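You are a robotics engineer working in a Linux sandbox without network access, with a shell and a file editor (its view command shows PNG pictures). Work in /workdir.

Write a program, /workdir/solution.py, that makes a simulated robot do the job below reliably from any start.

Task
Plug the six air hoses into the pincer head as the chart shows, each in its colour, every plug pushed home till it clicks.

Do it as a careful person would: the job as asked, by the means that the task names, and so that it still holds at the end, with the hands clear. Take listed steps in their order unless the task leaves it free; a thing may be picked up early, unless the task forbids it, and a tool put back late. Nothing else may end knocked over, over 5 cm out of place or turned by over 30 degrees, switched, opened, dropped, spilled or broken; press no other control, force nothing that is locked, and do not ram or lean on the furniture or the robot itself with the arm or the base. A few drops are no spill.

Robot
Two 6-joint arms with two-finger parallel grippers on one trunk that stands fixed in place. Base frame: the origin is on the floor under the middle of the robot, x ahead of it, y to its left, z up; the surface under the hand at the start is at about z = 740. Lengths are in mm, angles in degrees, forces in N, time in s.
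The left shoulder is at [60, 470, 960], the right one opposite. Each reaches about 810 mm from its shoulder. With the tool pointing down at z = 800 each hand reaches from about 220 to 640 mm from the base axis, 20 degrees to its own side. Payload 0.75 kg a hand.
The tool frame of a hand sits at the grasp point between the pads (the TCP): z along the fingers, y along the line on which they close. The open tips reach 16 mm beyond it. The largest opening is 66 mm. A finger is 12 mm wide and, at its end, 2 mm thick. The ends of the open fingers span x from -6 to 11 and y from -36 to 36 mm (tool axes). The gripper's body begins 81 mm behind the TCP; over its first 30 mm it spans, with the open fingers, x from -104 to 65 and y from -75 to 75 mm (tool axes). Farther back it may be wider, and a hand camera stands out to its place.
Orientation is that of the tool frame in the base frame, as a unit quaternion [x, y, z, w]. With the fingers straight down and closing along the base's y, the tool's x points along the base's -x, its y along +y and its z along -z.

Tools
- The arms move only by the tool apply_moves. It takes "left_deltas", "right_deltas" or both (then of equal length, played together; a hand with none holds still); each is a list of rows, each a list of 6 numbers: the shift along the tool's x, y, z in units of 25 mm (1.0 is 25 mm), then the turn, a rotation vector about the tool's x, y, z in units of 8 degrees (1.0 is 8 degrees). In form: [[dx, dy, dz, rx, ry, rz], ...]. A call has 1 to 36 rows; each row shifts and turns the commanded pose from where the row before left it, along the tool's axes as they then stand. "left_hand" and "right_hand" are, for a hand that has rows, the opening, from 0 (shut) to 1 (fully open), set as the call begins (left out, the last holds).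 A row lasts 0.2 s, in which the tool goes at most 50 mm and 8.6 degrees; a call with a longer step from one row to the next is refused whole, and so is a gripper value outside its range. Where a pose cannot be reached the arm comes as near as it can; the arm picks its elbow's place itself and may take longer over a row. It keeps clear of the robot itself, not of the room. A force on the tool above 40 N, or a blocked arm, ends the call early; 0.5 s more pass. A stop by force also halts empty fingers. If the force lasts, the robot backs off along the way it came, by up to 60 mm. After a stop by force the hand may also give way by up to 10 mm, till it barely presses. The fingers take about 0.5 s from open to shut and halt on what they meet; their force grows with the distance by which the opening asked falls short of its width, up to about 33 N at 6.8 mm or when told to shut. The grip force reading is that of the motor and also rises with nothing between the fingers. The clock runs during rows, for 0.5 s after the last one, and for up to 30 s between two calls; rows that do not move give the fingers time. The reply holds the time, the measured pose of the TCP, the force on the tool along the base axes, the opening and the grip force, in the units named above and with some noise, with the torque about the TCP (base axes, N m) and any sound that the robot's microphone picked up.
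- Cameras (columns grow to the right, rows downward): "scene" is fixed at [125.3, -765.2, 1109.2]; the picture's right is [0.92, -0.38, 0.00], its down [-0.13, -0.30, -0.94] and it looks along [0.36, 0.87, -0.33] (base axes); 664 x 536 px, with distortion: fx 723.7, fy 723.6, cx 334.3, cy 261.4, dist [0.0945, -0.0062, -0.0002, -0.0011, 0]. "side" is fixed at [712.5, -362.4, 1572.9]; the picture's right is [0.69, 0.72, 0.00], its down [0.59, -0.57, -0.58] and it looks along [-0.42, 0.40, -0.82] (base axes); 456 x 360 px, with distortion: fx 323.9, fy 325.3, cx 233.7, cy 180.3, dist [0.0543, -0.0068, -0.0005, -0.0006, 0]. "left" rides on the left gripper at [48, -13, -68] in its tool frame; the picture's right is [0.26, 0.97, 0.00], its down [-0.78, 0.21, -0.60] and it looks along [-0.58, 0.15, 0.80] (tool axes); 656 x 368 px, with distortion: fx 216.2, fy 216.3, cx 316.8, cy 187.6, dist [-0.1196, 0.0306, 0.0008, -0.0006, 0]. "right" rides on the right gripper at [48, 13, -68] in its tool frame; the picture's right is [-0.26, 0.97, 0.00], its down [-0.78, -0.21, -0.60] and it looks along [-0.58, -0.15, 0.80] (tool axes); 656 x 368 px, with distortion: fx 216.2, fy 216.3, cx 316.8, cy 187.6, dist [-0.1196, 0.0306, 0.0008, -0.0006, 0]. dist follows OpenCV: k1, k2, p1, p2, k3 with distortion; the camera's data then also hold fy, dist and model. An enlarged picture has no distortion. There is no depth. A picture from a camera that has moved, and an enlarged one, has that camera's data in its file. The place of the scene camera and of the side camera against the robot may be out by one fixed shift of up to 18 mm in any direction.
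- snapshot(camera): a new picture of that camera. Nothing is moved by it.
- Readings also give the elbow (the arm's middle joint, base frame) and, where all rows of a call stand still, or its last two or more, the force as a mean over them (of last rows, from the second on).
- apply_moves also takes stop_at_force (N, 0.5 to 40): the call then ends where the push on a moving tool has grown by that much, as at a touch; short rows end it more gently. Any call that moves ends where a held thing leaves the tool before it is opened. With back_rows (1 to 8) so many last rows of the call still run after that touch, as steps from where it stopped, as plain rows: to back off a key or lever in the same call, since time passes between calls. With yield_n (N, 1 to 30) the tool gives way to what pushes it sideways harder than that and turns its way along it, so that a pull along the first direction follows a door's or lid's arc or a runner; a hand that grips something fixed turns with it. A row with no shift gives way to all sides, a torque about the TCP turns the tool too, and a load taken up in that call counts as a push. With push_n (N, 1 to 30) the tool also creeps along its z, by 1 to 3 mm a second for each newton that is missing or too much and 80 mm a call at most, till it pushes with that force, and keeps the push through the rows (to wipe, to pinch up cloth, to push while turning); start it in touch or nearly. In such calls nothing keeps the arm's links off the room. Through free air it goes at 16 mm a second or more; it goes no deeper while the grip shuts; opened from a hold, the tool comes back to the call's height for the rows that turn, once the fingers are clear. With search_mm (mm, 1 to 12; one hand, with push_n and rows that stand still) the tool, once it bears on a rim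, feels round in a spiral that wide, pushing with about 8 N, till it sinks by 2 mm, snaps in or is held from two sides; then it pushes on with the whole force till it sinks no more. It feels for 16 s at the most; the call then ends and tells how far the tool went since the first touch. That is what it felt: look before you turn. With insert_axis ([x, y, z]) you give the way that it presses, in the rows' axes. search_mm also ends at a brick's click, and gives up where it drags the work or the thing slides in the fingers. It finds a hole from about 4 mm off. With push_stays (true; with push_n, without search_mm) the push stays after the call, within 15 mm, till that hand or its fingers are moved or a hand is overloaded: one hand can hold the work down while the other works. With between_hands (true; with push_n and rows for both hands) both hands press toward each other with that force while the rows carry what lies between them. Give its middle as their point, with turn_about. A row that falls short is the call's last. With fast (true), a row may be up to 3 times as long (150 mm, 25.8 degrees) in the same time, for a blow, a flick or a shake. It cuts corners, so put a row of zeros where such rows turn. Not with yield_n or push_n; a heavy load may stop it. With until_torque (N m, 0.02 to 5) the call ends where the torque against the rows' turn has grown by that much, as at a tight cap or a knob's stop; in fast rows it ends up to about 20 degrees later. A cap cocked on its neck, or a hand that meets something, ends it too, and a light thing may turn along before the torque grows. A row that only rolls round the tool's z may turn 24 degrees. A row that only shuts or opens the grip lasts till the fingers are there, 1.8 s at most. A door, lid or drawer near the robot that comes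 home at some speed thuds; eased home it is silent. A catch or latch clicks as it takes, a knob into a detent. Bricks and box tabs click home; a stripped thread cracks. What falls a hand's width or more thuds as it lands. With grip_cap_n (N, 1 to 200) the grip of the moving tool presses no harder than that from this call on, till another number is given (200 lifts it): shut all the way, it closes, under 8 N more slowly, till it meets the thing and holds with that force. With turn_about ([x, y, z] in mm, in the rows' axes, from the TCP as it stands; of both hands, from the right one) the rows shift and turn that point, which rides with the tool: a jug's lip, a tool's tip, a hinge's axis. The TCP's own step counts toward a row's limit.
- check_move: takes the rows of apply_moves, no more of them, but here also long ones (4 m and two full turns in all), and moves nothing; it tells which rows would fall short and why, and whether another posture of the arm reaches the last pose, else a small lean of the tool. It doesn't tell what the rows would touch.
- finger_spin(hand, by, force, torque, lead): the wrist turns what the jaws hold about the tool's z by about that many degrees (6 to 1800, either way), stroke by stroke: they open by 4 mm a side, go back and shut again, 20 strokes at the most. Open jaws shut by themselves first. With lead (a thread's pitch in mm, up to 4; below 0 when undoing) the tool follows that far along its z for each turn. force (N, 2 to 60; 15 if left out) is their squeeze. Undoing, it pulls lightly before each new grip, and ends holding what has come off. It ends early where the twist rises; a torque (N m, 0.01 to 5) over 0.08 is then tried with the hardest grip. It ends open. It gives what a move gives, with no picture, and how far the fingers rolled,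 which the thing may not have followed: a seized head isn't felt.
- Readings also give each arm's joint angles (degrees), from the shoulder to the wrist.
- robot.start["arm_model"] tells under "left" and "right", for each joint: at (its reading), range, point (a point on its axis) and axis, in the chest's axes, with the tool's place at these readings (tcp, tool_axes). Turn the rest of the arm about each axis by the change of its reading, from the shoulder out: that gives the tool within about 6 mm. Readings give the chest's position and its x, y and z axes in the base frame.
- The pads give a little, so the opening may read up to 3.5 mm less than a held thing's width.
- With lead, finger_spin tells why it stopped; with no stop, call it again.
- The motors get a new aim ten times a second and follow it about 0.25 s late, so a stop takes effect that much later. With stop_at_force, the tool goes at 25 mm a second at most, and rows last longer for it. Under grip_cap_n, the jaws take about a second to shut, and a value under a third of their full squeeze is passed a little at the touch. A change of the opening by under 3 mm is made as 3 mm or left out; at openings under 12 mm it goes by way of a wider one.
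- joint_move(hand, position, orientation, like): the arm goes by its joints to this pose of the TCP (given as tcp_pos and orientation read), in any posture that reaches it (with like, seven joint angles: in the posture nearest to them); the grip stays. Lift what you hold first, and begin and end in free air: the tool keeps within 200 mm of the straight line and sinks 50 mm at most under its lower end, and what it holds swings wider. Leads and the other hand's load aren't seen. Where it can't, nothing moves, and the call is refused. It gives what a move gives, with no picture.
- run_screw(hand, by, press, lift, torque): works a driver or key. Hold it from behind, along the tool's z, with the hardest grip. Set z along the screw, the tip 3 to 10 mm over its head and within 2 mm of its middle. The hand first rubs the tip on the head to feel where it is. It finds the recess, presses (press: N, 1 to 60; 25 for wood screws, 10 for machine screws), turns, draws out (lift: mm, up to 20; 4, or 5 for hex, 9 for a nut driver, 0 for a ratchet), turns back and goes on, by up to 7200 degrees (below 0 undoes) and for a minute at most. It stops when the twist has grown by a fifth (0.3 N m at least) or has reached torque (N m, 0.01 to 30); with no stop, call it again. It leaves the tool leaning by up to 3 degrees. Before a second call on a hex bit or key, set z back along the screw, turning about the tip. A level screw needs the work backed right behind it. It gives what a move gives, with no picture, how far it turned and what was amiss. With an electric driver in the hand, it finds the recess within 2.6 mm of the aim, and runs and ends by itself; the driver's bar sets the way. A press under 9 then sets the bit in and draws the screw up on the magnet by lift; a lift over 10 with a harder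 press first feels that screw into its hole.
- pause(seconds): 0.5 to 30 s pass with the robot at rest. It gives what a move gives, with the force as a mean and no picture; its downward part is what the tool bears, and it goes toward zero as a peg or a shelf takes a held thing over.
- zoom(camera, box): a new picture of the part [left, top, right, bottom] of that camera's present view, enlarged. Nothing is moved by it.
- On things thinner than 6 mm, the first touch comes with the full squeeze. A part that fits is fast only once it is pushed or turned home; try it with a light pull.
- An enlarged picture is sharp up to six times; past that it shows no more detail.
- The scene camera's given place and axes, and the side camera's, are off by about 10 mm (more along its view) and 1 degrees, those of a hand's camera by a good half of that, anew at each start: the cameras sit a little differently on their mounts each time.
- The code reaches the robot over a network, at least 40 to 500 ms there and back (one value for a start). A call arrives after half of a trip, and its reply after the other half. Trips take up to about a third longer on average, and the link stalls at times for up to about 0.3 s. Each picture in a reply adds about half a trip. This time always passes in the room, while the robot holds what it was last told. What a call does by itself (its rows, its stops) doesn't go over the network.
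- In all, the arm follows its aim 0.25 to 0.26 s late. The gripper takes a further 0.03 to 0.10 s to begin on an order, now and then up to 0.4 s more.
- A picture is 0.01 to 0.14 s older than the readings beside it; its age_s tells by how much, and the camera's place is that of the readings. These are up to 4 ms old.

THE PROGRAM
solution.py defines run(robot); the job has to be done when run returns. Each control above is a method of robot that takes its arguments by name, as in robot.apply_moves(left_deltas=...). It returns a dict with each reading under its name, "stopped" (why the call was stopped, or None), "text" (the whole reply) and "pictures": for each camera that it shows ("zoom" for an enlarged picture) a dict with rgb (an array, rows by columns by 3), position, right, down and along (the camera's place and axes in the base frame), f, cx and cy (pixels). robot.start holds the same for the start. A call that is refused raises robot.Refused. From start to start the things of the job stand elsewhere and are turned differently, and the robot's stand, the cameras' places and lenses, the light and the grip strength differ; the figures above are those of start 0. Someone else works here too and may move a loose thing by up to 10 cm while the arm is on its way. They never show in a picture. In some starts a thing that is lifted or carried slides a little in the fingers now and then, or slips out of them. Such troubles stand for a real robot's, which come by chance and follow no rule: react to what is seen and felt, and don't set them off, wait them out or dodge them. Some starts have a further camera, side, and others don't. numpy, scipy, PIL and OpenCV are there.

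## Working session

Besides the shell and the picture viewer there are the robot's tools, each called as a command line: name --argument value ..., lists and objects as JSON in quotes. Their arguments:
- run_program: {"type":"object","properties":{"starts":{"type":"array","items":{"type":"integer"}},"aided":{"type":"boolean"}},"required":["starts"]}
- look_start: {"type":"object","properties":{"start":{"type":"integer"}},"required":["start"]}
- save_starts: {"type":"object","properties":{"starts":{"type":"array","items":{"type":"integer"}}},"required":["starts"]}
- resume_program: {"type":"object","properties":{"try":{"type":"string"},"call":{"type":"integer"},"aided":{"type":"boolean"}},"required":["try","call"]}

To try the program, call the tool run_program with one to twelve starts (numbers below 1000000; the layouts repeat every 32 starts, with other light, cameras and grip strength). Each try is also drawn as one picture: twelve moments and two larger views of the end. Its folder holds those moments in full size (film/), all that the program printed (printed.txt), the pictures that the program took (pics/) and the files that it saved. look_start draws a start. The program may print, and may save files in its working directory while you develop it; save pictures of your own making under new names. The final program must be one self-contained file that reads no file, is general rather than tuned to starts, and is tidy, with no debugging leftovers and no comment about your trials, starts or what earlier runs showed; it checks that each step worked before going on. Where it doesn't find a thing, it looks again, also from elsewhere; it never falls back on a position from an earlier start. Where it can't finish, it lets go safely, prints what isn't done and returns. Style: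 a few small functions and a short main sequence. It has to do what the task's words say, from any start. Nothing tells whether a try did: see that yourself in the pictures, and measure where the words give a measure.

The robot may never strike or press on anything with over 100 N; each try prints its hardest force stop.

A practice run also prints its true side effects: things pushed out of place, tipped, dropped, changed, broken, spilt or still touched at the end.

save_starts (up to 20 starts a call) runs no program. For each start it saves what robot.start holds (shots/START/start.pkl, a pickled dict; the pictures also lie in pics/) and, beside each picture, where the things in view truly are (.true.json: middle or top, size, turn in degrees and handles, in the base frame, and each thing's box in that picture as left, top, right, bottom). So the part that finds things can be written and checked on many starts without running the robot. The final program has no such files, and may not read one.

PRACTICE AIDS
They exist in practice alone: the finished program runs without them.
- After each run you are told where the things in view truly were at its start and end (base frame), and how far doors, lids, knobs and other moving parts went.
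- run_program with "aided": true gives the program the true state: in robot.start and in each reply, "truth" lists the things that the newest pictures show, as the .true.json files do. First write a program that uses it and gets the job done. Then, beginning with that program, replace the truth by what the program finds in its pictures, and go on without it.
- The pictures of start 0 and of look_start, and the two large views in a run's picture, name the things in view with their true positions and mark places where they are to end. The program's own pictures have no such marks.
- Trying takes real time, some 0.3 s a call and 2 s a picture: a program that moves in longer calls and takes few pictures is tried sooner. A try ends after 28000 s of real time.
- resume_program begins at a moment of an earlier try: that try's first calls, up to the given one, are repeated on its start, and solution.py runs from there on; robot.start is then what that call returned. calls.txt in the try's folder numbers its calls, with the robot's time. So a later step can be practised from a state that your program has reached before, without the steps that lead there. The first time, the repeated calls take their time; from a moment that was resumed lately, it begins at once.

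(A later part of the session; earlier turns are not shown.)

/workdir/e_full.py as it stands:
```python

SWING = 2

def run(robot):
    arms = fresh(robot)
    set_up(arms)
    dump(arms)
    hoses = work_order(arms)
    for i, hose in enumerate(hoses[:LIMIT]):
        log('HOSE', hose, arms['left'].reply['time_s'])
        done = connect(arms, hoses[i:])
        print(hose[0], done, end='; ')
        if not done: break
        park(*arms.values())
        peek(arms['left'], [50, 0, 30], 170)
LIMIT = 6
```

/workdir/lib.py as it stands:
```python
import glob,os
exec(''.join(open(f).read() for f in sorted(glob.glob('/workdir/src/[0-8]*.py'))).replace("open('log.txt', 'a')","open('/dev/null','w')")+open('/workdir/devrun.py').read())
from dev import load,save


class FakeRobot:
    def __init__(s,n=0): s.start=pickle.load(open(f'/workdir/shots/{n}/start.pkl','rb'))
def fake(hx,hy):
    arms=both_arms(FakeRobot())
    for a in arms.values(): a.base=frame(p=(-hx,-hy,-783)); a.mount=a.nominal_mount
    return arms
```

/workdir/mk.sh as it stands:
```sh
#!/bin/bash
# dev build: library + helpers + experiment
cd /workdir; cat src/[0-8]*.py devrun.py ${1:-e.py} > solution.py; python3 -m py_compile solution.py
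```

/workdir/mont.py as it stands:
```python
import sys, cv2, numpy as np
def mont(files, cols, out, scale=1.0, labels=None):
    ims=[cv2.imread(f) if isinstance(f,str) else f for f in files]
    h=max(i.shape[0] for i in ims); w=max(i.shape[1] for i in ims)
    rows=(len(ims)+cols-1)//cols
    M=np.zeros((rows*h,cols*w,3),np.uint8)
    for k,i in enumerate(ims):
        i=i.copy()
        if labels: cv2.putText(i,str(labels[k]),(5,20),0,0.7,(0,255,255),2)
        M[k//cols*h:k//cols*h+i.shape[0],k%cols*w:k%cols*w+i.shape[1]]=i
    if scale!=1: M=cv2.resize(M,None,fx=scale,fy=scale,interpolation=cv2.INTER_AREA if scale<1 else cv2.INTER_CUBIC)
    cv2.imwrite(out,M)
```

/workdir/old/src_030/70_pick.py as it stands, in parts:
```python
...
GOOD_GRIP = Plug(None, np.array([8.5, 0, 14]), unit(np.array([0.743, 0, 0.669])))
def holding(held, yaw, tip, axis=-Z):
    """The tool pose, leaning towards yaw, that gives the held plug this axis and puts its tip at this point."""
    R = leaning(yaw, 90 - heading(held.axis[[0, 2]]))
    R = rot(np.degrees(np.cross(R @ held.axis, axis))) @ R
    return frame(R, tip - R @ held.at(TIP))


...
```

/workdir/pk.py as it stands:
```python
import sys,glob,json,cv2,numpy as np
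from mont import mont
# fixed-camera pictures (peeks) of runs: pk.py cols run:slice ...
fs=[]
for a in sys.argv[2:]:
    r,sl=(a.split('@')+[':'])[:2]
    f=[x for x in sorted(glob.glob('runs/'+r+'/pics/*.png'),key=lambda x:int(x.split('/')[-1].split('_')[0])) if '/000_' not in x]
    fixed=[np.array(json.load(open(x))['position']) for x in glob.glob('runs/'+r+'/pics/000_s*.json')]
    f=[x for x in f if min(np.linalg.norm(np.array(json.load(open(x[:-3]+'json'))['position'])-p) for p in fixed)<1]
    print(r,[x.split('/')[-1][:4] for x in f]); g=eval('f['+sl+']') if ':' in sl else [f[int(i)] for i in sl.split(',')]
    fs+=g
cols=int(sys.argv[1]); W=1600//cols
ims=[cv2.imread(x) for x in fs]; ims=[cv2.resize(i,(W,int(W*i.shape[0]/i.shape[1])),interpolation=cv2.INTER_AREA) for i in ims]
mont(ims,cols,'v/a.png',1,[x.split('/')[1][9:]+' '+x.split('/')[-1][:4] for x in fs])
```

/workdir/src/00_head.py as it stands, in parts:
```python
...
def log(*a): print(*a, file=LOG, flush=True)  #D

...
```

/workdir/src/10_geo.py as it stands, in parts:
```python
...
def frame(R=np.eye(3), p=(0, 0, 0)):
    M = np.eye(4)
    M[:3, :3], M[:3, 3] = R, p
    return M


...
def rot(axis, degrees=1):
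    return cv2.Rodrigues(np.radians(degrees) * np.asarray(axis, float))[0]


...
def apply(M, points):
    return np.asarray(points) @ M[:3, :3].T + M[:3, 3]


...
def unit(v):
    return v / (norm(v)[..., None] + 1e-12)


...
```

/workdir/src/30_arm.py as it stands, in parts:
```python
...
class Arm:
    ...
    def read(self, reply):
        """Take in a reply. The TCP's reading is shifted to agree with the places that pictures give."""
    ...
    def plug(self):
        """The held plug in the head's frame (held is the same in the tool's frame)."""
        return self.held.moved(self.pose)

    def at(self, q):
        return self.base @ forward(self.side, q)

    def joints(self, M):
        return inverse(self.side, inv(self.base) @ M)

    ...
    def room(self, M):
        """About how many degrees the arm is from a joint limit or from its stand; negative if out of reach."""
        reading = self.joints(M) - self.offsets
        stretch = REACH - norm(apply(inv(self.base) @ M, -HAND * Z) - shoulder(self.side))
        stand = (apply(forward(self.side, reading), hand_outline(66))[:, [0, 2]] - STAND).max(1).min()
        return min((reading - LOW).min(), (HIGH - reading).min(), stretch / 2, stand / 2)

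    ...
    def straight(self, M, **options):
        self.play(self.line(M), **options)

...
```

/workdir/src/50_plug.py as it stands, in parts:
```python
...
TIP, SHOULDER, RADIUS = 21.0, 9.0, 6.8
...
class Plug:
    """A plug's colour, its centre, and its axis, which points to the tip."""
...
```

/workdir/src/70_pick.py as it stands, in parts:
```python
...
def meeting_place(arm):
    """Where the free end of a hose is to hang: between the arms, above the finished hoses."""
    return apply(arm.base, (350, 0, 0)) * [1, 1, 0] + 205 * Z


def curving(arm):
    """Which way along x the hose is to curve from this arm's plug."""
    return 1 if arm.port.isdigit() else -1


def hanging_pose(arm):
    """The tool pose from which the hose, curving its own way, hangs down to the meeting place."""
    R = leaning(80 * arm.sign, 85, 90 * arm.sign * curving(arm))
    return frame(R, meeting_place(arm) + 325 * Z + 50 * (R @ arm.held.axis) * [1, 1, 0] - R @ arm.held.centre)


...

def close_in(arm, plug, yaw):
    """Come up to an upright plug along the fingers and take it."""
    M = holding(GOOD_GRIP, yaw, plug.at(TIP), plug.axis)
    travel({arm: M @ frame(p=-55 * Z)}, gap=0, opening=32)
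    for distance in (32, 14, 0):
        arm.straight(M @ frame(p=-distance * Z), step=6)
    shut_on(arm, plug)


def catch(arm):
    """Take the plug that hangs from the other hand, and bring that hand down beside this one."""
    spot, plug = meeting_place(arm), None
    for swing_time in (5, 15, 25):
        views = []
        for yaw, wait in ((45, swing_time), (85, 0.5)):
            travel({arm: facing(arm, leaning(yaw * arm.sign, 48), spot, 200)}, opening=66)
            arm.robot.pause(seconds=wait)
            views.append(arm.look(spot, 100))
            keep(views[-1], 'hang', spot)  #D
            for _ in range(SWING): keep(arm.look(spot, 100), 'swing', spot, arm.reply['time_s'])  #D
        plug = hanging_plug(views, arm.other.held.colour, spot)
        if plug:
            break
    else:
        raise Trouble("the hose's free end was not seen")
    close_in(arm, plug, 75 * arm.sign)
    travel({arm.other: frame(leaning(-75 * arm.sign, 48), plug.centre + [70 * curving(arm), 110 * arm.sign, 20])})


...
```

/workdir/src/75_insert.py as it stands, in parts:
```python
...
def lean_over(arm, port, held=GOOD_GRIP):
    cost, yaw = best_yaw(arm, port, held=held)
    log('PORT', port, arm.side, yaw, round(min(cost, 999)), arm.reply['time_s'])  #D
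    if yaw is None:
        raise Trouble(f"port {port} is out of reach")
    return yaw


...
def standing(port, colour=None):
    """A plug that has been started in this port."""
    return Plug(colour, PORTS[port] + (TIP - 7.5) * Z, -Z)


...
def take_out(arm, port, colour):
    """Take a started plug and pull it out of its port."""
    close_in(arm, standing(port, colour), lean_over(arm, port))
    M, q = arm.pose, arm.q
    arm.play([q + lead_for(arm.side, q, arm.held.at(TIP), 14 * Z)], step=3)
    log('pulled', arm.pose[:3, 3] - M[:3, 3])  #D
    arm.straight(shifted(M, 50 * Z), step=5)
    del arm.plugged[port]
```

```bash
cd /workdir; python3 - <<'E'
def sub(f,a,b):
    s=open(f).read(); assert a in s,(f,a); open(f,'w').write(s.replace(a,b,1))
f='src/70_pick.py'
sub(f,'return apply(arm.base, (350, 0, 0)) * [1, 1, 0] + 205 * Z','return apply((arm.base + arm.other.base) / 2, (350, 0, 0)) * [1, 1, 0] + 215 * Z')
sub(f,'meeting_place(arm) + 325 * Z + 50 * (R','meeting_place(arm) + 305 * Z + 55 * (R')
sub(f,'''def close_in(arm, plug, yaw):
    """Come up to an upright plug along the fingers and take it."""
    M = holding(GOOD_GRIP, yaw, plug.at(TIP), plug.axis)
''','''def close_in(arm, plug, M):
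    """Come up to an upright plug along the fingers and take it in the pose M."""
''')
sub(f,'''    close_in(arm, plug, 75 * arm.sign)
''','''    close_in(arm, plug, catching_pose(arm, plug))
''')
sub(f,'''def catch(arm):''','''def catching_pose(arm, plug):
    """The hand is banked, so that its housing passes beside the hose; the pads set the plug straight."""
    poses = []
    for yaw in (75, 60, 45, 90):
        axis = unit(plug.axis - 0.3 * curving(arm) * arm.sign * rot(Z, yaw * arm.sign) @ Y)
        poses.append(holding(GOOD_GRIP, yaw * arm.sign, plug.at(-6) + (TIP + 6) * axis, axis))
    return max(poses, key=lambda M: min(arm.room(M), arm.room(M @ frame(p=-55 * Z)), 8))


def catch(arm):''')
sub(f,'for swing_time in (5, 15, 25):','for swing_time in (2, 15, 25):')
sub('src/75_insert.py','''    close_in(arm, standing(port, colour), lean_over(arm, port))
''','''    plug = standing(port, colour)
    close_in(arm, plug, holding(GOOD_GRIP, lean_over(arm, port), plug.at(TIP)))
''')
E
cat > t.py <<'E'
from lib import *
arms=fake(380,0)
for a in arms.values():
    for port in ('3','TOE red'):
        a.port=port; p=Plug('red',meeting_place(a),unit(np.array([0.07*curving(a),0,-1])))
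        M=catching_pose(a,p); print(a.side,port,a.joints(M).round(),round(a.room(M)),'housing',apply(M,[-104,0,-81])-p.centre)
E
python3 t.py; sed -i 's/^SWING = 2/SWING = 1/' e_full.py; ./mk.sh e_full.py
```

```text
left 3 [ 64.  11. 100. -43.  24.  29.] 12 housing [-40.9 -23.6 139.2]
left TOE red [ 46.  17.  90.  50.  46. -48.] 34 housing [ 48.2   5.5 138.8]
right 3 [ 64.  11. 100. -43.  24.  29.] 12 housing [-40.9  23.6 139.2]
right TOE red [ 46.  17.  90.  50.  46. -48.] 34 housing [ 48.2  -5.5 138.8]
```

run_program --starts '[28,21]' --aided true

```text
start 28: the program ran to its end; ended at 1699 s after 740 calls; force stops 0; side effects: none; picture: runs/038_start28/film.png
truly, at the start (base frame, mm): blue air hose middle [330.0, 428.0, 743.0]; blue hose plug middle [332.0, 327.0, 747.0], turned 15.0 degrees; blue hose plug middle [375.0, 338.0, 747.0], turned 15.0 degrees; red air hose middle [499.0, 415.0, 743.0]; red hose plug middle [434.0, 338.0, 747.0], turned -27.0 degrees; red hose plug middle [473.0, 318.0, 747.0], turned 152.0 degrees; red air hose middle [702.0, 385.0, 743.0]; red hose plug middle [652.0, 297.0, 747.0], turned -16.0 degrees; red hose plug middle [694.0, 284.0, 747.0], turned 163.0 degrees; red air hose middle [339.0, -220.0, 743.0]; red hose plug middle [312.0, -122.0, 747.0], turned -179.0 degrees; red hose plug middle [356.0, -120.0, 747.0], turned -178.0 degrees; blue air hose middle [554.0, -239.0, 743.0]; blue hose plug middle [481.0, -169.0, 747.0], turned -157.0 degrees; blue hose plug middle [518.0, -145.0, 747.0], turned 34.0 degrees; blue air hose middle [659.0, -231.0, 743.0]
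truly, at the end (base frame, mm): blue air hose middle [499.0, 149.0, 858.0]; blue hose plug middle [570.0, 195.0, 791.0], turned 94.0 degrees; blue hose plug middle [438.0, 200.0, 791.0], turned 14.0 degrees; red air hose middle [486.0, 58.0, 877.0]; red hose plug middle [505.0, 5.0, 791.0], turned 84.0 degrees; red hose plug middle [438.0, 80.0, 791.0], turned 172.0 degrees; red air hose middle [491.0, 123.0, 884.0]; red hose plug middle [505.0, 100.0, 791.0], turned 8.0 degrees; red hose plug middle [438.0, 120.0, 791.0], turned 148.0 degrees; red air hose middle [490.0, 137.0, 848.0]; red hose plug middle [505.0, 195.0, 791.0], turned 93.0 degrees; red hose plug middle [438.0, 160.0, 791.0], turned -23.0 degrees; blue air hose middle [512.0, 42.0, 867.0]; blue hose plug middle [570.0, 5.0, 791.0], turned 58.0 degrees; blue hose plug middle [438.0, 0.0, 791.0], turned 126.0 degrees; blue air hose middle [500.0, 90.0, 880.0]
3 True; 5 True; hose 2: the plug in port 2 did not click
hose 2: the plug in port 2 did not click
2 True; 1 True; 4 True; 6 True;

start 21: the program ran to its end; ended at 1093 s after 453 calls; force stops 0; side effects: none; picture: runs/038_start21/film.png
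truly, at the start (base frame, mm): blue air hose middle [315.0, 206.0, 743.0]; blue hose plug middle [306.0, 105.0, 747.0], turned 8.0 degrees; blue hose plug middle [349.0, 110.0, 747.0], turned 8.0 degrees; red air hose middle [393.0, 208.0, 743.0]; red hose plug middle [431.0, 115.0, 747.0], turned 36.0 degrees; red hose plug middle [467.0, 140.0, 747.0], turned -146.0 degrees; red air hose middle [671.0, 192.0, 743.0]; red hose plug middle [599.0, 121.0, 747.0], turned -32.0 degrees; red hose plug middle [636.0, 97.0, 747.0], turned 147.0 degrees; red air hose middle [314.0, -433.0, 743.0]; red hose plug middle [301.0, -333.0, 747.0], turned 174.0 degrees; red hose plug middle [345.0, -337.0, 747.0], turned 174.0 degrees; blue air hose middle [376.0, -393.0, 743.0]; blue hose plug middle [381.0, -292.0, 747.0], turned 159.0 degrees; blue hose plug middle [424.0, -304.0, 747.0], turned -15.0 degrees; blue air hose middle [632.0, -390.0, 743.0]
truly, at the end (base frame, mm): blue air hose middle [315.0, 206.0, 743.0]; blue hose plug middle [306.0, 105.0, 747.0], turned 7.0 degrees; blue hose plug middle [349.0, 110.0, 747.0], turned 7.0 degrees; red air hose middle [393.0, 210.0, 743.0]; red hose plug middle [429.0, 116.0, 747.0], turned -147.0 degrees; red hose plug middle [468.0, 140.0, 747.0], turned -145.0 degrees; red air hose middle [436.0, -71.0, 857.0]; red hose plug middle [454.0, -5.0, 795.0], turned 17.0 degrees; red hose plug middle [388.0, -40.0, 791.0], turned 73.0 degrees; red air hose middle [440.0, -44.0, 821.0]; red hose plug middle [455.0, -100.0, 791.0], turned 73.0 degrees; red hose plug middle [388.0, -80.0, 791.0], turned 73.0 degrees; blue air hose middle [376.0, -393.0, 743.0]; blue hose plug middle [381.0, -292.0, 747.0], turned 164.0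 degrees; blue hose plug middle [424.0, -304.0, 747.0], turned -15.0 degrees; blue air hose middle [441.0, -81.0, 840.0]
3 True; 5 True; hose 2: the plug in port LEFT red did not click
hose 2: the plug in port LEFT red did not click
hose 2: the plug in port LEFT red did not click
hose 2: the plug in port LEFT red did not click
2 False;
```

```bash
cd /workdir; cat > lg.sh <<'E'
#!/bin/bash
# compact log
grep -v '^   [lr] \|  press\|^route\|^plugs\|^sight\|^ \+\[\|^near [rb][el][du]\|^HOME\|^above' runs/$1/log.txt | sed 's/ \+/ /g; s/\(hanging [^]]*\] [^,]*\),.*/\1/' | cut -c1-${2:-120}
E
./lg.sh 038_start28; echo; ./lg.sh 038_start21
```

```text
cal left 15 [440.5 100. 783.3] [-19. 10. -0.3 -0.1 0.1 3.8 -0.1 -0.2 0.1 -0.2 -0.2 -3.4 -7.4 2.8 15.7 0.1 -0.4 0.3] res 
cal right 8 [428.4 105.7 778.3] [-6.8 4.3 4.6 0.2 -0.4 3.2 0.2 0.6 -0.4 1.5 0.8 2.7 4.2 0.5 -6.3 -0.1 -0.3 0.2] res 0.09
HOSE ('3', 'TOE red') 178.6
near left red[214.5 196.5 -36.2]h-108p2s0.57 (0, 16)
shut [ 8.2 -1. 13.7] [10. 0. -0.]
hanging [ -83.6 -101.8 215. ] [red[ -82.1 -117.5 213.7]h-30p-87s0.58
shut [ 9.8 2. 13.4] [7.2 2.8 6.4]
hanging [ -83.6 -101.8 215. ] [red[ -72.9 -112.2 216.6]h123p-71s0.54
shut [ 8.3 1.6 12. ] [7.4 2.6 6.2]
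PORT TOE red left -70 4 307.8
held [ 9.9 0.2 11.6] tip [25.5 0.6 25.7] ang 41.9 1.0 [0.35, 0.52, 0.52]
started [-0.3 0.5 -6.9]
PORT 3 right 90 19 336.1
held [ 9.7 -0.3 12.3] tip [24.9 -0.5 26.8] ang 43.6 -0.7 [0.2, 0.43, 0.43]
started [-0.1 -1.2 -7.4]
PORT 3 left -80 5 380.8
PORT TOE red left -100 12 401.6
HOSE ('5', 'TOE blue') 432.6
near right blue[ 182.3 -237.3 -36.2]h124p0s0.69 (0, -24)
shut [ 8.4 0.5 15.1] [10. -0. 0.]
hanging [ -83.6 -101.8 215. ] [blue[-72.1 -97. 215.4]h144p-86s0.58
shut [11.2 1. 14.1] [7.2 2.8 6.3]
hanging [ -83.6 -101.8 215. ] [blue[-86.6 -92.2 217.3]h11p-74s0.55
shut [10.6 2.6 13.5] [7.1 2.5 6.6]
PORT TOE blue left -70 16 554.0
held [13. -0. 15.2] tip [28.6 0. 29.3] ang 42.1 0.1 [0.28, 0.45, 0.45]
started [-0.8 0.3 -7.8]
PORT 5 right 100 7 580.4
held [11.7 -0.3 12.3] tip [26.7 -0.1 27. ] ang 44.3 0.7 [0.23, 0.42, 0.42]
started [ 0.1 0.7 -7.1]
PORT 5 right 80 5 619.0
PORT TOE blue left -80 15 647.8
HOSE ('2', 'LEFT red') 683.0
near right red[ -82.5 -219.1 -36.2]h94p0s0.48 (42, 0)
shut [ 6.1 0.5 16.2] [7.4 0. 6.7]
hanging [ -83.6 -101.8 215. ] [red[-67.1 -88. 213.5]h114p-83s0.45
shut [ 7.5 2.2 11.9] [7.1 2.9 6.4]
PORT LEFT red left -70 3 757.5
held [ 9.4 0.1 12.2] tip [24.6 0. 26.7] ang 43.7 -0.2 [0.34, 0.5, 0.5]
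started [-0.3 0.1 -6.7]
PORT 4 right 20 53 786.2
held [ 7.6 -0. 16.1] tip [23. 0.5 30.4] ang 42.8 1.3 [0.5, 0.5, 0.5]
started [-0.9 -0.2 -7.5]
PORT 4 left -10 48 827.2
shut [ 8.2 -0.4 13.3] [7.4 0. 6.7]
pulled [ 1.8 -1.6 4. ]
PORT 2 left -70 9 850.2
held [ 9.3 0.3 12.2] tip [26.2 0.6 24.6] ang 36.5 0.7 [0.45, 0.45, 0.46]
started [ 1.5 -2.4 -6.9]
PORT 2 left -70 9 889.2
TROUBLE the plug in port 2 did not click 920.5
PORT 2 left -70 9 923.9
TROUBLE the plug in port 2 did not click 959.0
PORT 2 left -70 9 962.3
PORT LEFT red left -70 5 984.6
HOSE ('1', 'LEFT blue') 1012.3
near left blue[-105.9 226.3 -36.2]h-76p0s0.54 (42, 0)
shut [ 7.2 -1.4 16.6] [ 7.3 -0.1 6.8]
hanging [ -83.6 -101.8 215. ] [blue[ -88.1 -127.5 212.8]h-36p-87s0.54
shut [ 8.9 2.3 13.6] [7.2 2.6 6.4]
PORT LEFT blue left -80 11 1096.8
held [ 7.7 0.4 19.7] tip [24.5 0.2 32.3] ang 36.9 -0.6 [0.32, 0.32, 0.32]
started [ 0.1 -1.5 -6.7]
PORT 4 right 30 62 1118.9
held [10.1 -0.4 12.4] tip [25.8 -0.8 26.4] ang 41.8 -1.0 [0.24, 0.36, 0.36]
started [-0.4 -1.1 -6.8]
PORT 4 left 10 49 1157.2
shut [ 8.4 -0. 14.3] [7.4 0. 6.7]
pulled [-0. -0.4 1. ]
PORT 1 left -70 7 1179.2
held [ 7.9 0.2 14. ] tip [23.7 0.3 27.8] ang 41.3 0.2 [0.44, 0.44, 0.44]
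started [-0. -0.3 -6.8]
PORT 1 left -70 7 1221.8
PORT LEFT blue left -90 12 1244.1
HOSE ('4', 'RIGHT red') 1273.9
near left red[ 33.3 218.7 -36.2]h-120p0s0.44 (42, 0)
shut [ 8.7 1. 18. ] [ 7.4 -0. 6.7]
hanging [ -83.6 -101.8 215. ] [red[ -64.6 -115.2 217.6]h-117p-86s0.61
shut [ 9.6 -2.6 13.4] [ 7.2 -2.9 6.3]
PORT RIGHT red right 60 8 1343.9
held [11.2 -0.1 13.1] tip [26.8 0.4 27.2] ang 42.2 1.4 [0.32, 0.54, 0.54]
started [-0.6 -0.1 -6.7]
PORT 4 left 0 42 1372.9
held [ 8.6 -0.2 17.5] tip [24. 0. 31.8] ang 42.7 0.7 [0.47, 0.49, 0.49]
started [-0.9 -0.3 -6.5]
PORT 4 left 10 50 1412.3
PORT RIGHT red right 70 7 1443.2
HOSE ('6', 'RIGHT blue') 1479.1
near right blue[ 42.7 -268.7 -36.2]h123p0s0.51 (42, 0)
shut [ 7.5 -0.1 17.1] [ 7.4 -0. 6.7]
hanging [ -83.6 -101.8 215. ] [blue[-89.8 -81.4 222.2]h61p-86s0.45
shut [ 9.6 -0.6 12.8] [ 7.2 -2.8 6.3]
PORT RIGHT blue right 60 27 1560.6
held [ 8.2 -0.1 17.3] tip [23.8 0.2 31.4] ang 42.2 0.7 [0.5, 0.5, 0.5]
started [-0.5 -0.6 -7.6]
PORT 6 left -10 28 1590.9
held [12.4 -0. 13.7] tip [27.3 -0.1 28.5] ang 44.9 -0.2 [0.27, 0.35, 0.35]
started [ 0. -0.2 -7. ]
PORT 6 right 80 10 1632.1
PORT RIGHT blue right 60 35 1653.4

cal left 10 [ 370.6 -110.9 776.8] [ 24.4 11.1 6.2 -0.4 -0.2 -3.5 -0.2 0. 0.5 5.2 -0.4 2.6 4.9 0.1 -10.3 0.5 0.7 -0.1] re
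cal right 15 [382.2 -97.3 781.2] [13. -3.2 1.8 0.2 0.1 -5.1 -0.3 -0.1 0.3 1.6 1.4 1.2 -1.3 1.5 16.4 -0.2 0. 0.3] res 0.0
HOSE ('3', 'TOE red') 188.8
near right red[ -87.4 -232.2 -36.2]h86p0s0.50 (42, 0)
shut [ 8.4 1.2 17.5] [7.4 0.1 6.7]
hanging [-27.2 102.6 215. ] [red[-33.4 129.4 210.7]h44p-86s0.54
shut [ 9. -2.4 13. ] [ 7.2 -2.8 6.4]
PORT TOE red right 80 4 277.4
held [ 8.9 -0. 18. ] tip [24.8 -0.2 31.7] ang 40.5 -0.4 [0.47, 0.47, 0.47]
started [-0. -0.1 -6.9]
PORT 3 left -50 7 309.0
held [10.1 0.3 15. ] tip [26.1 0.4 28.7] ang 40.7 0.4 [0.17, 0.34, 0.34]
started [ 0.6 0.2 -7.6]
PORT 3 right -10 7 348.3
PORT TOE red right 90 6 377.8
HOSE ('5', 'TOE blue') 416.5
near right blue[ 203.3 -197. -36.2]h101p1s0.63 (42, 0)
shut [ 8.4 0.2 17.1] [7.4 0. 6.7]
hanging [-27.2 102.6 215. ] [blue[-32.7 130.5 217.1]h36p-87s0.56
shut [ 9.2 -2.2 13.3] [ 7.1 -2.7 6.5]
PORT TOE blue right 90 10 501.1
held [ 9.2 -0.1 17.4] tip [24.6 -0.2 31.7] ang 42.9 -0.3 [0.46, 0.47, 0.47]
started [-0.1 0.1 -7.2]
PORT 4 left -90 69 534.8
held [11.3 0.4 15.1] tip [26.4 0.1 29.7] ang 44.3 -0.9 [0.18, 0.4, 0.4]
started [ 0.2 0. -7.4]
PORT 4 right 80 7 576.1
shut [ 8.5 0.5 13.4] [ 7.4 -0. 6.7]
pulled [-0. 0.7 2.2]
PORT 5 right 90 5 594.9
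held [ 7.3 -0. 13.5] tip [24.2 -0. 25.9] ang 36.3 0.1 [0.46, 0.46, 0.46]
started [ 0.4 0.2 -7.1]
PORT 5 right 90 5 639.4
PORT TOE blue right 90 11 661.3
HOSE ('2', 'LEFT red') 693.0
near left red[211.5 220.7 -36.2]h-122p0s0.57 (0, 16)
shut [ 6.2 -0.1 14.5] [10. 0. 0.]
hanging [-27.2 102.6 215. ] [red[-19.9 86.4 218.7]h-31p-88s0.51
shut [ 9.7 1.5 13.3] [7.1 2.8 6.4]
hanging [-27.2 102.6 215. ] [red[-20.8 95.6 214.6]h114p-71s0.58
shut [ 7.5 2.2 12.5] [7.3 2.7 6.2]
PORT LEFT red left -70 4 824.7
held [ 6.7 -0.1 13.4] tip [21.7 -0.5 28.2] ang 44.6 -1.1 [0.3, 0.44, 0.45]
started [-0.3 -0.2 -7.1]
PORT 2 right 0 19 850.0
held [11.5 -0. 13.5] tip [27.3 0.1 27.3] ang 41.1 0.2 [0.34, 0.48, 0.48]
started [-0.7 -0.2 -7.6]
PORT 2 left -30 15 894.1
PORT LEFT red left -80 6 925.4
TROUBLE the plug in port LEFT red did not click 966.5
PORT LEFT red left -80 6 970.3
TROUBLE the plug in port LEFT red did not click 1005.9
PORT LEFT red left -80 6 1009.7
TROUBLE the plug in port LEFT red did not click 1047.5
PORT LEFT red left -80 6 1051.3
TROUBLE the plug in port LEFT red did not click 1089.2
```

```bash
cd /workdir; for r in 038_start28 038_start21; do ls -l --time-style=+%T runs/$r/pics | awk '{print $6}' | sort | sed -n '2p;$p'; ls -l --time-style=+%T runs/$r/{st.pkl,log.txt,film.png} | awk '{print $6,$7}'; done; grep -A42 'PORT LEFT red left -80 6 925' runs/038_start21/log.txt | sed 's/ \+/ /g' | cut -c1-125
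```

```text
00:00:00
00:00:00
00:00:00 runs/038_start28/film.png
07:18:15 runs/038_start28/log.txt
06:39:36 runs/038_start28/st.pkl
00:00:00
00:00:00
00:00:00 runs/038_start21/film.png
07:05:51 runs/038_start21/log.txt
06:39:41 runs/038_start21/st.pkl
PORT LEFT red left -80 6 925.4
 l 933.5 p [ 55.4 134.4 106.8] e [-3.7 -5.9 13.9] F [ 0.5 -0.7 2.4] q [ 41 32 92 65 33 -91] w 21.8 
 l 935.7 p [ 68. 107.3 58.9] e [ 1.9 7.3 -5.2] F [-5. 5.3 1.2] q [ 42 42 84 64 31 -89] w 21.8 
 l 937.9 p [69.3 97.1 60.4] e [ 3.2 -2.9 4.3] F [ 0.6 -0.3 2.8] q [ 43 42 82 65 30 -89] w 21.8 
 l 940.1 p [66.4 99.4 56.2] e [ 0.3 -0.6 0.1] F [ 0.4 -0.5 2.6] q [ 43 42 83 64 30 -89] w 21.8 
 l 941.9 p [66. 99.4 55.5] e [-0.4 0.1 -0.7] F [-2.5 3. 3. ] q [ 43 42 83 64 30 -88] w 2.7 
 l 943.5 p [64.8 99.3 54.2] e [ 1.6 -6.6 14.5] F [ 1. -1.8 9. ] q [ 43 43 83 66 30 -90] w 2.7 
 press 7 sunk 1.9 [0.1 0.3 0. ]
 l 945.1 p [ 66.8 102. 51.9] e [ 0.8 -11.7 23.5] F [-2.4 2.7 13.3] q [ 43 43 83 65 30 -90] w 2.7 
 press 12 sunk 4.2 [0.8 0.8 0. ]
 l 946.8 p [ 66.3 101.5 51. ] e [ 9.3 -9.6 32.4] F [-2.8 4.1 18.7] q [ 43 43 83 66 30 -91] w 2.7 
 press 16 sunk 5.1 [ 0.5 -0.4 0. ]
 l 948.4 p [ 66.5 101.7 50.5] e [15.9 -9. 40.2] F [ 1.2 2. 22.4] q [ 43 43 83 66 30 -91] w 2.7 
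 press 20 sunk 5.6 [ 0.4 -1.3 0. ]
 l 950.0 p [ 66. 100.5 50.3] e [22.3 -8.4 45.9] F [ 4.3 0.5 24.1] q [ 43 43 83 66 30 -92] w 2.7 
 press 23 sunk 5.8 [ 0.1 -2.3 0. ]
 l 951.6 p [ 65.9 100.5 50.1] e [25.1 -9.9 51.5] F [ 5.3 -0.7 26.6] q [ 43 43 83 66 30 -91] w 2.7 
 press 26 sunk 6.0 [ 0.2 -2.7 0. ]
 l 953.2 p [ 65.8 100.3 50.1] e [25.2 -9.6 51.5] F [ 1.5 2.2 28. ] q [ 43 43 83 66 30 -91] w 2.7 
 press 26 sunk 6.0 [ 0.3 -2.9 0. ]
 l 954.8 p [ 64.7 100. 49.8] e [ 25.2 -11.4 54.9] F [ 0.2 4.7 29.6] q [ 43 43 83 66 30 -91] w 2.7 
 press 28 sunk 6.3 [ 0.5 -3.1 0. ]
 l 956.5 p [ 65.2 100.2 49.9] e [ 20.9 -14.1 54.8] F [ 1.9 1.1 29.5] q [ 43 43 83 66 30 -91] w 2.7 
 press 28 sunk 6.2 [ 1.3 -3.1 0. ]
 l 958.1 p [ 65.5 100.2 50. ] e [ 19.8 -17.2 58.3] F [-0.5 2.7 30.6] q [ 43 43 83 66 30 -91] w 2.7 
 press 30 sunk 6.1 [ 1.9 -3.2 0. ]
 l 959.7 p [ 65.6 100.3 49.9] e [ 19.7 -19.6 61.7] F [ 0.5 2.1 32.2] q [ 43 43 83 66 30 -91] w 2.7 
 press 32 sunk 6.2 [ 2.2 -3.3 0. ]
 l 961.3 p [ 65.9 100.6 49.9] e [ 20.3 -21.5 65.4] F [-0.5 3.8 34.2] q [ 43 43 83 66 30 -92] w 2.7 
 press 34 sunk 6.2 [ 2.6 -3.5 0. ]
 l 962.9 p [67.5 99.2 52.3] e [-0.9 2.1 -2.1] F [-1.4 3.3 4.9] q [ 43 43 83 67 29 -91] w 2.7 
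 press 0 sunk 3.8 [ 2.7 -3.8 0. ]
 l 964.5 p [67. 98.7 52.1] e [-0.5 -0.4 -0.2] F [-1.3 1.8 2.1] q [ 43 43 83 67 29 -91] w 27.5 
 l 966.5 p [ 54.3 138.5 110. ] e [ -4.2 -4.5 -11.7] F [ 5.7 -4.7 -2.6] q [ 41 31 92 61 34 -87] w 27.5 
TROUBLE the plug in port LEFT red did not click 966.5
 l 968.3 p [ 54.2 138.7 110.1] e [-0.1 0.3 0.1] F [ 5.4 -4.7 -3.2] q [ 41 31 92 61 34 -87] w 27.5 
 l 970.3 p [ 46.5 181.6 182.4] e [-0.4 -1. 2. ] F [ 5.5 -4.6 -0.6] q [ 37 19 96 55 40 -81] w 27.5 
PORT LEFT red left -80 6 970.3
 l 972.5 p [ 61. 147. 102.3] e [2. 6.7 9.4] F [-4.6 4.1 1.9] q [ 40 32 92 63 33 -88] w 21.8 
 l 975.1 p [ 67.2 101. 63.4] e [ 1.1 1. -0.7] F [-5.7 5.3 2.1] q [ 43 42 83 64 31 -89] w 21.8 
 l 977.3 p [68.9 96.7 60. ] e [ 2.8 -3.3 3.9] F [0.6 1.2 3.4] q [ 43 42 82 65 30 -89] w 21.8 
 l 979.6 p [ 66. 100.1 55.4] e [-0.1 0.1 -0.7] F [-0.4 0.4 2.7] q [ 43 42 83 65 31 -89] w 21.8 
 l 981.3 p [66.2 99.8 55.2] e [ 0.1 -0.3 -0.1] F [0.8 0.1 2.2] q [ 43 42 83 65 30 -89] w 2.7 
```

```bash
cd /workdir; python3 pk.py 3 038_start21@-4: 038_start28@5:7
```

```text
038_start21 ['187_', '310_', '342_', '430_', '454_', '478_', '503_']
038_start28 ['122_', '208_', '242_', '324_', '437_', '462_', '491_', '607_', '697_', '801_']
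```

View /workdir/v/a.png

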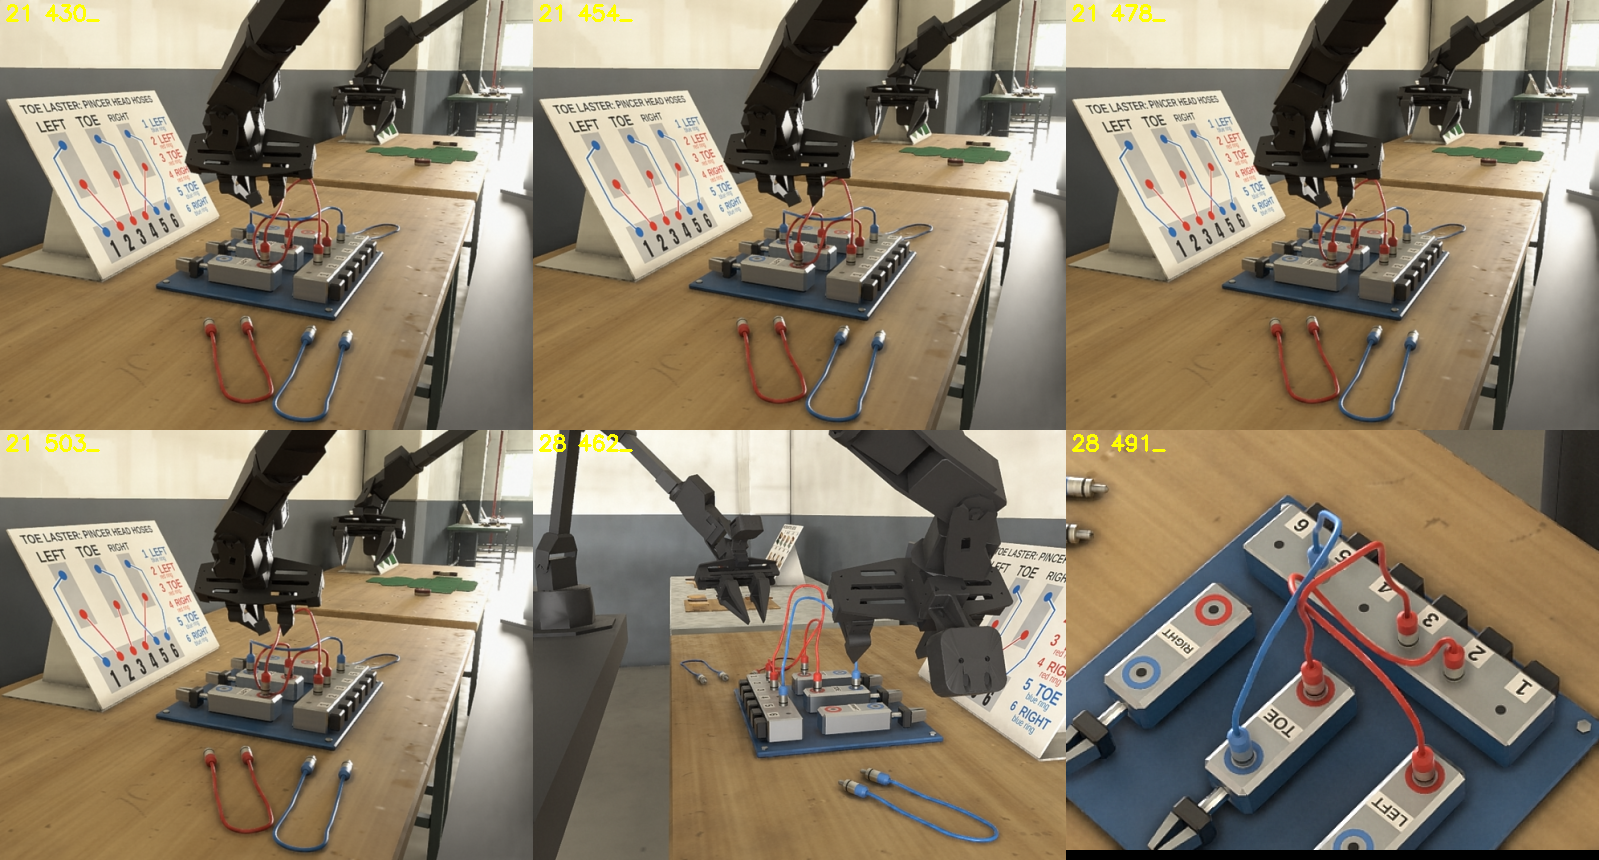

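```bash
cd /workdir; cat > pushes.py <<'E'
import sys,re,glob
for d in sorted(glob.glob('runs/'+sys.argv[1]+'*')):
    out=[];L=open(d+'/log.txt').read().split('\n'); port=None; seq=[]
    for i,l in enumerate(L):
        if l.startswith('PORT'): port=re.match(r'PORT (.*) (left|right) (\S+)',l).groups(); seq=[]
        m=re.match(r'\s+press (\S+) sunk (\S+)',l)
        if m:
            F=[float(x) for x in re.search(r'F \[(.*?)\]',L[i-1]).group(1).split()]; w=float(re.search(r'w (\S+)',L[i-1]).group(1))
            seq.append((float(m.group(1)),float(m.group(2)),F,w,'snap' in L[i-1]))
        if l.startswith('HOME') or 'not click' in l:
            s=[x for x in seq if x[0]>0]
            if not s: continue
            p=s[-2] if l.startswith('HOME') and len(s)>1 else s[-1]
            out.append('%s%s%s:%s%.0f(F%.0f s%.1f w%.0f)'%(''.join(w[0] for w in port[0].split()),port[1][0],port[2],'' if l.startswith('HOME') else 'NO',s[-1][0],p[2][2],p[1],p[3]))
    print(d[5:],' '.join(out))
E
python3 pushes.py 038; python3 pushes.py 030
```

```text
038_start21 3r-10:20(F19 s4.9 w3) Trr90:20(F19 s5.1 w3) 5r90:20(F19 s5.3 w3) Tbr90:16(F14 s4.6 w3) 2l-30:23(F21 s5.1 w3) Lrl-80:NO34(F34 s6.2 w3) Lrl-80:NO34(F34 s6.4 w3) Lrl-80:NO34(F34 s6.0 w2) Lrl-80:NO34(F33 s6.3 w3)
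038_start28 3l-80:16(F14 s3.2 w3) Trl-100:23(F20 s7.5 w2) 5r80:20(F17 s5.5 w3) Tbl-80:20(F17 s4.3 w3) 2l-70:NO30(F35 s7.5 w2) 2l-70:NO34(F37 s6.4 w2) 2l-70:23(F23 s4.8 w2) Lrl-70:16(F15 s4.8 w3) 1l-70:20(F19 s4.9 w2) Lbl-90:20(F19 s5.3 w2) 4l10:20(F20 s4.8 w2) Rrr70:20(F17 s4.9 w3) 6r80:20(F18 s5.0 w3) Rbr60:34(F29 s7.4 w2)
030_start0 Trr90:20(F17 s4.4 w2) 3l-20:35(F28 s6.8 w2) Tbr90:20(F16 s3.8 w3) 5l0:20(F18 s5.0 w2) 2r10:25(F20 s5.4 w2) Rrr90:25(F20 s6.7 w3) 4l0:25(F23 s4.0 w2) Lbl-100:20(F18 s3.4 w2) 1r30:30(F24 s6.7 w2) Rbr100:20(F17 s4.3 w2) 6l0:NO35(F27 s4.5 w2)
030_start1 Trl-80:25(F21 s5.3 w2) 3r30:20(F16 s4.8 w3)
030_start18 
030_start21 
030_start28 Trl-80:35(F28 s8.3 w2) 3r40:35(F28 s6.2 w2) Tbl-90:20(F17 s4.0 w3) 5r90:25(F22 s5.5 w3) Lrl-70:20(F15 s3.9 w2)
030_start3 Trr90:20(F16 s3.7 w3) 3l-20:25(F21 s5.7 w2) Tbl-90:20(F15 s5.1 w2) 5r90:20(F15 s5.1 w3)
030_start6 Trr90:20(F16 s3.4 w3) 3l-20:25(F22 s5.2 w2) Tbl-90:20(F16 s3.9 w2) 5r90:20(F16 s4.4 w2) Lrl-90:20(F15 s3.5 w2) 2r0:30(F26 s4.8 w2) Rrr90:20(F16 s3.7 w2) 4l0:25(F23 s3.6 w2) Lbl-100:25(F23 s5.0 w3) 1r0:25(F24 s5.5 w2) Rbr110:20(F18 s4.3 w2) 6l-30:20(F17 s4.0 w2)
030_start9 Trr80:25(F22 s6.1 w2) 3l-20:25(F22 s5.5 w2) Tbl-50:NO35(F34 s6.6 w2) 5r80:20(F16 s5.3 w2) Lrl-80:25(F22 s5.9 w2) 2r0:25(F19 s8.2 w2) Rrr90:20(F16 s4.8 w2) 4l-20:20(F15 s4.5 w2) Lbl-80:25(F21 s3.5 w2) 1r0:20(F15 s4.7 w2) Rbr90:20(F15 s5.0 w2)
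```

```bash
cd /workdir; grep -n 'search_mm' runs/02[2-9]*/solution.py | cut -c1-260 | head -5; cut -c1-400 runs/022_start6/printed.txt | head -20; grep -i 'search\|spiral\|sank\|felt' runs/022_start6/log.txt | cut -c1-500 | head -5
```

```text
runs/022_start6/solution.py:628:    arm.play([], still=5, push_n=12, search_mm=3, insert_axis=(-arm.pose[2, :3]).tolist()); both('b')
runs/022_start6/solution.py:629:    arm.play([], still=5, push_n=20, search_mm=2, insert_axis=(-arm.pose[2, :3]).tolist()); both('c')
runs/022_start6/solution.py:630:    arm.play([], still=5, push_n=30, search_mm=2, insert_axis=(-arm.pose[2, :3]).tolist()); both('d')
```

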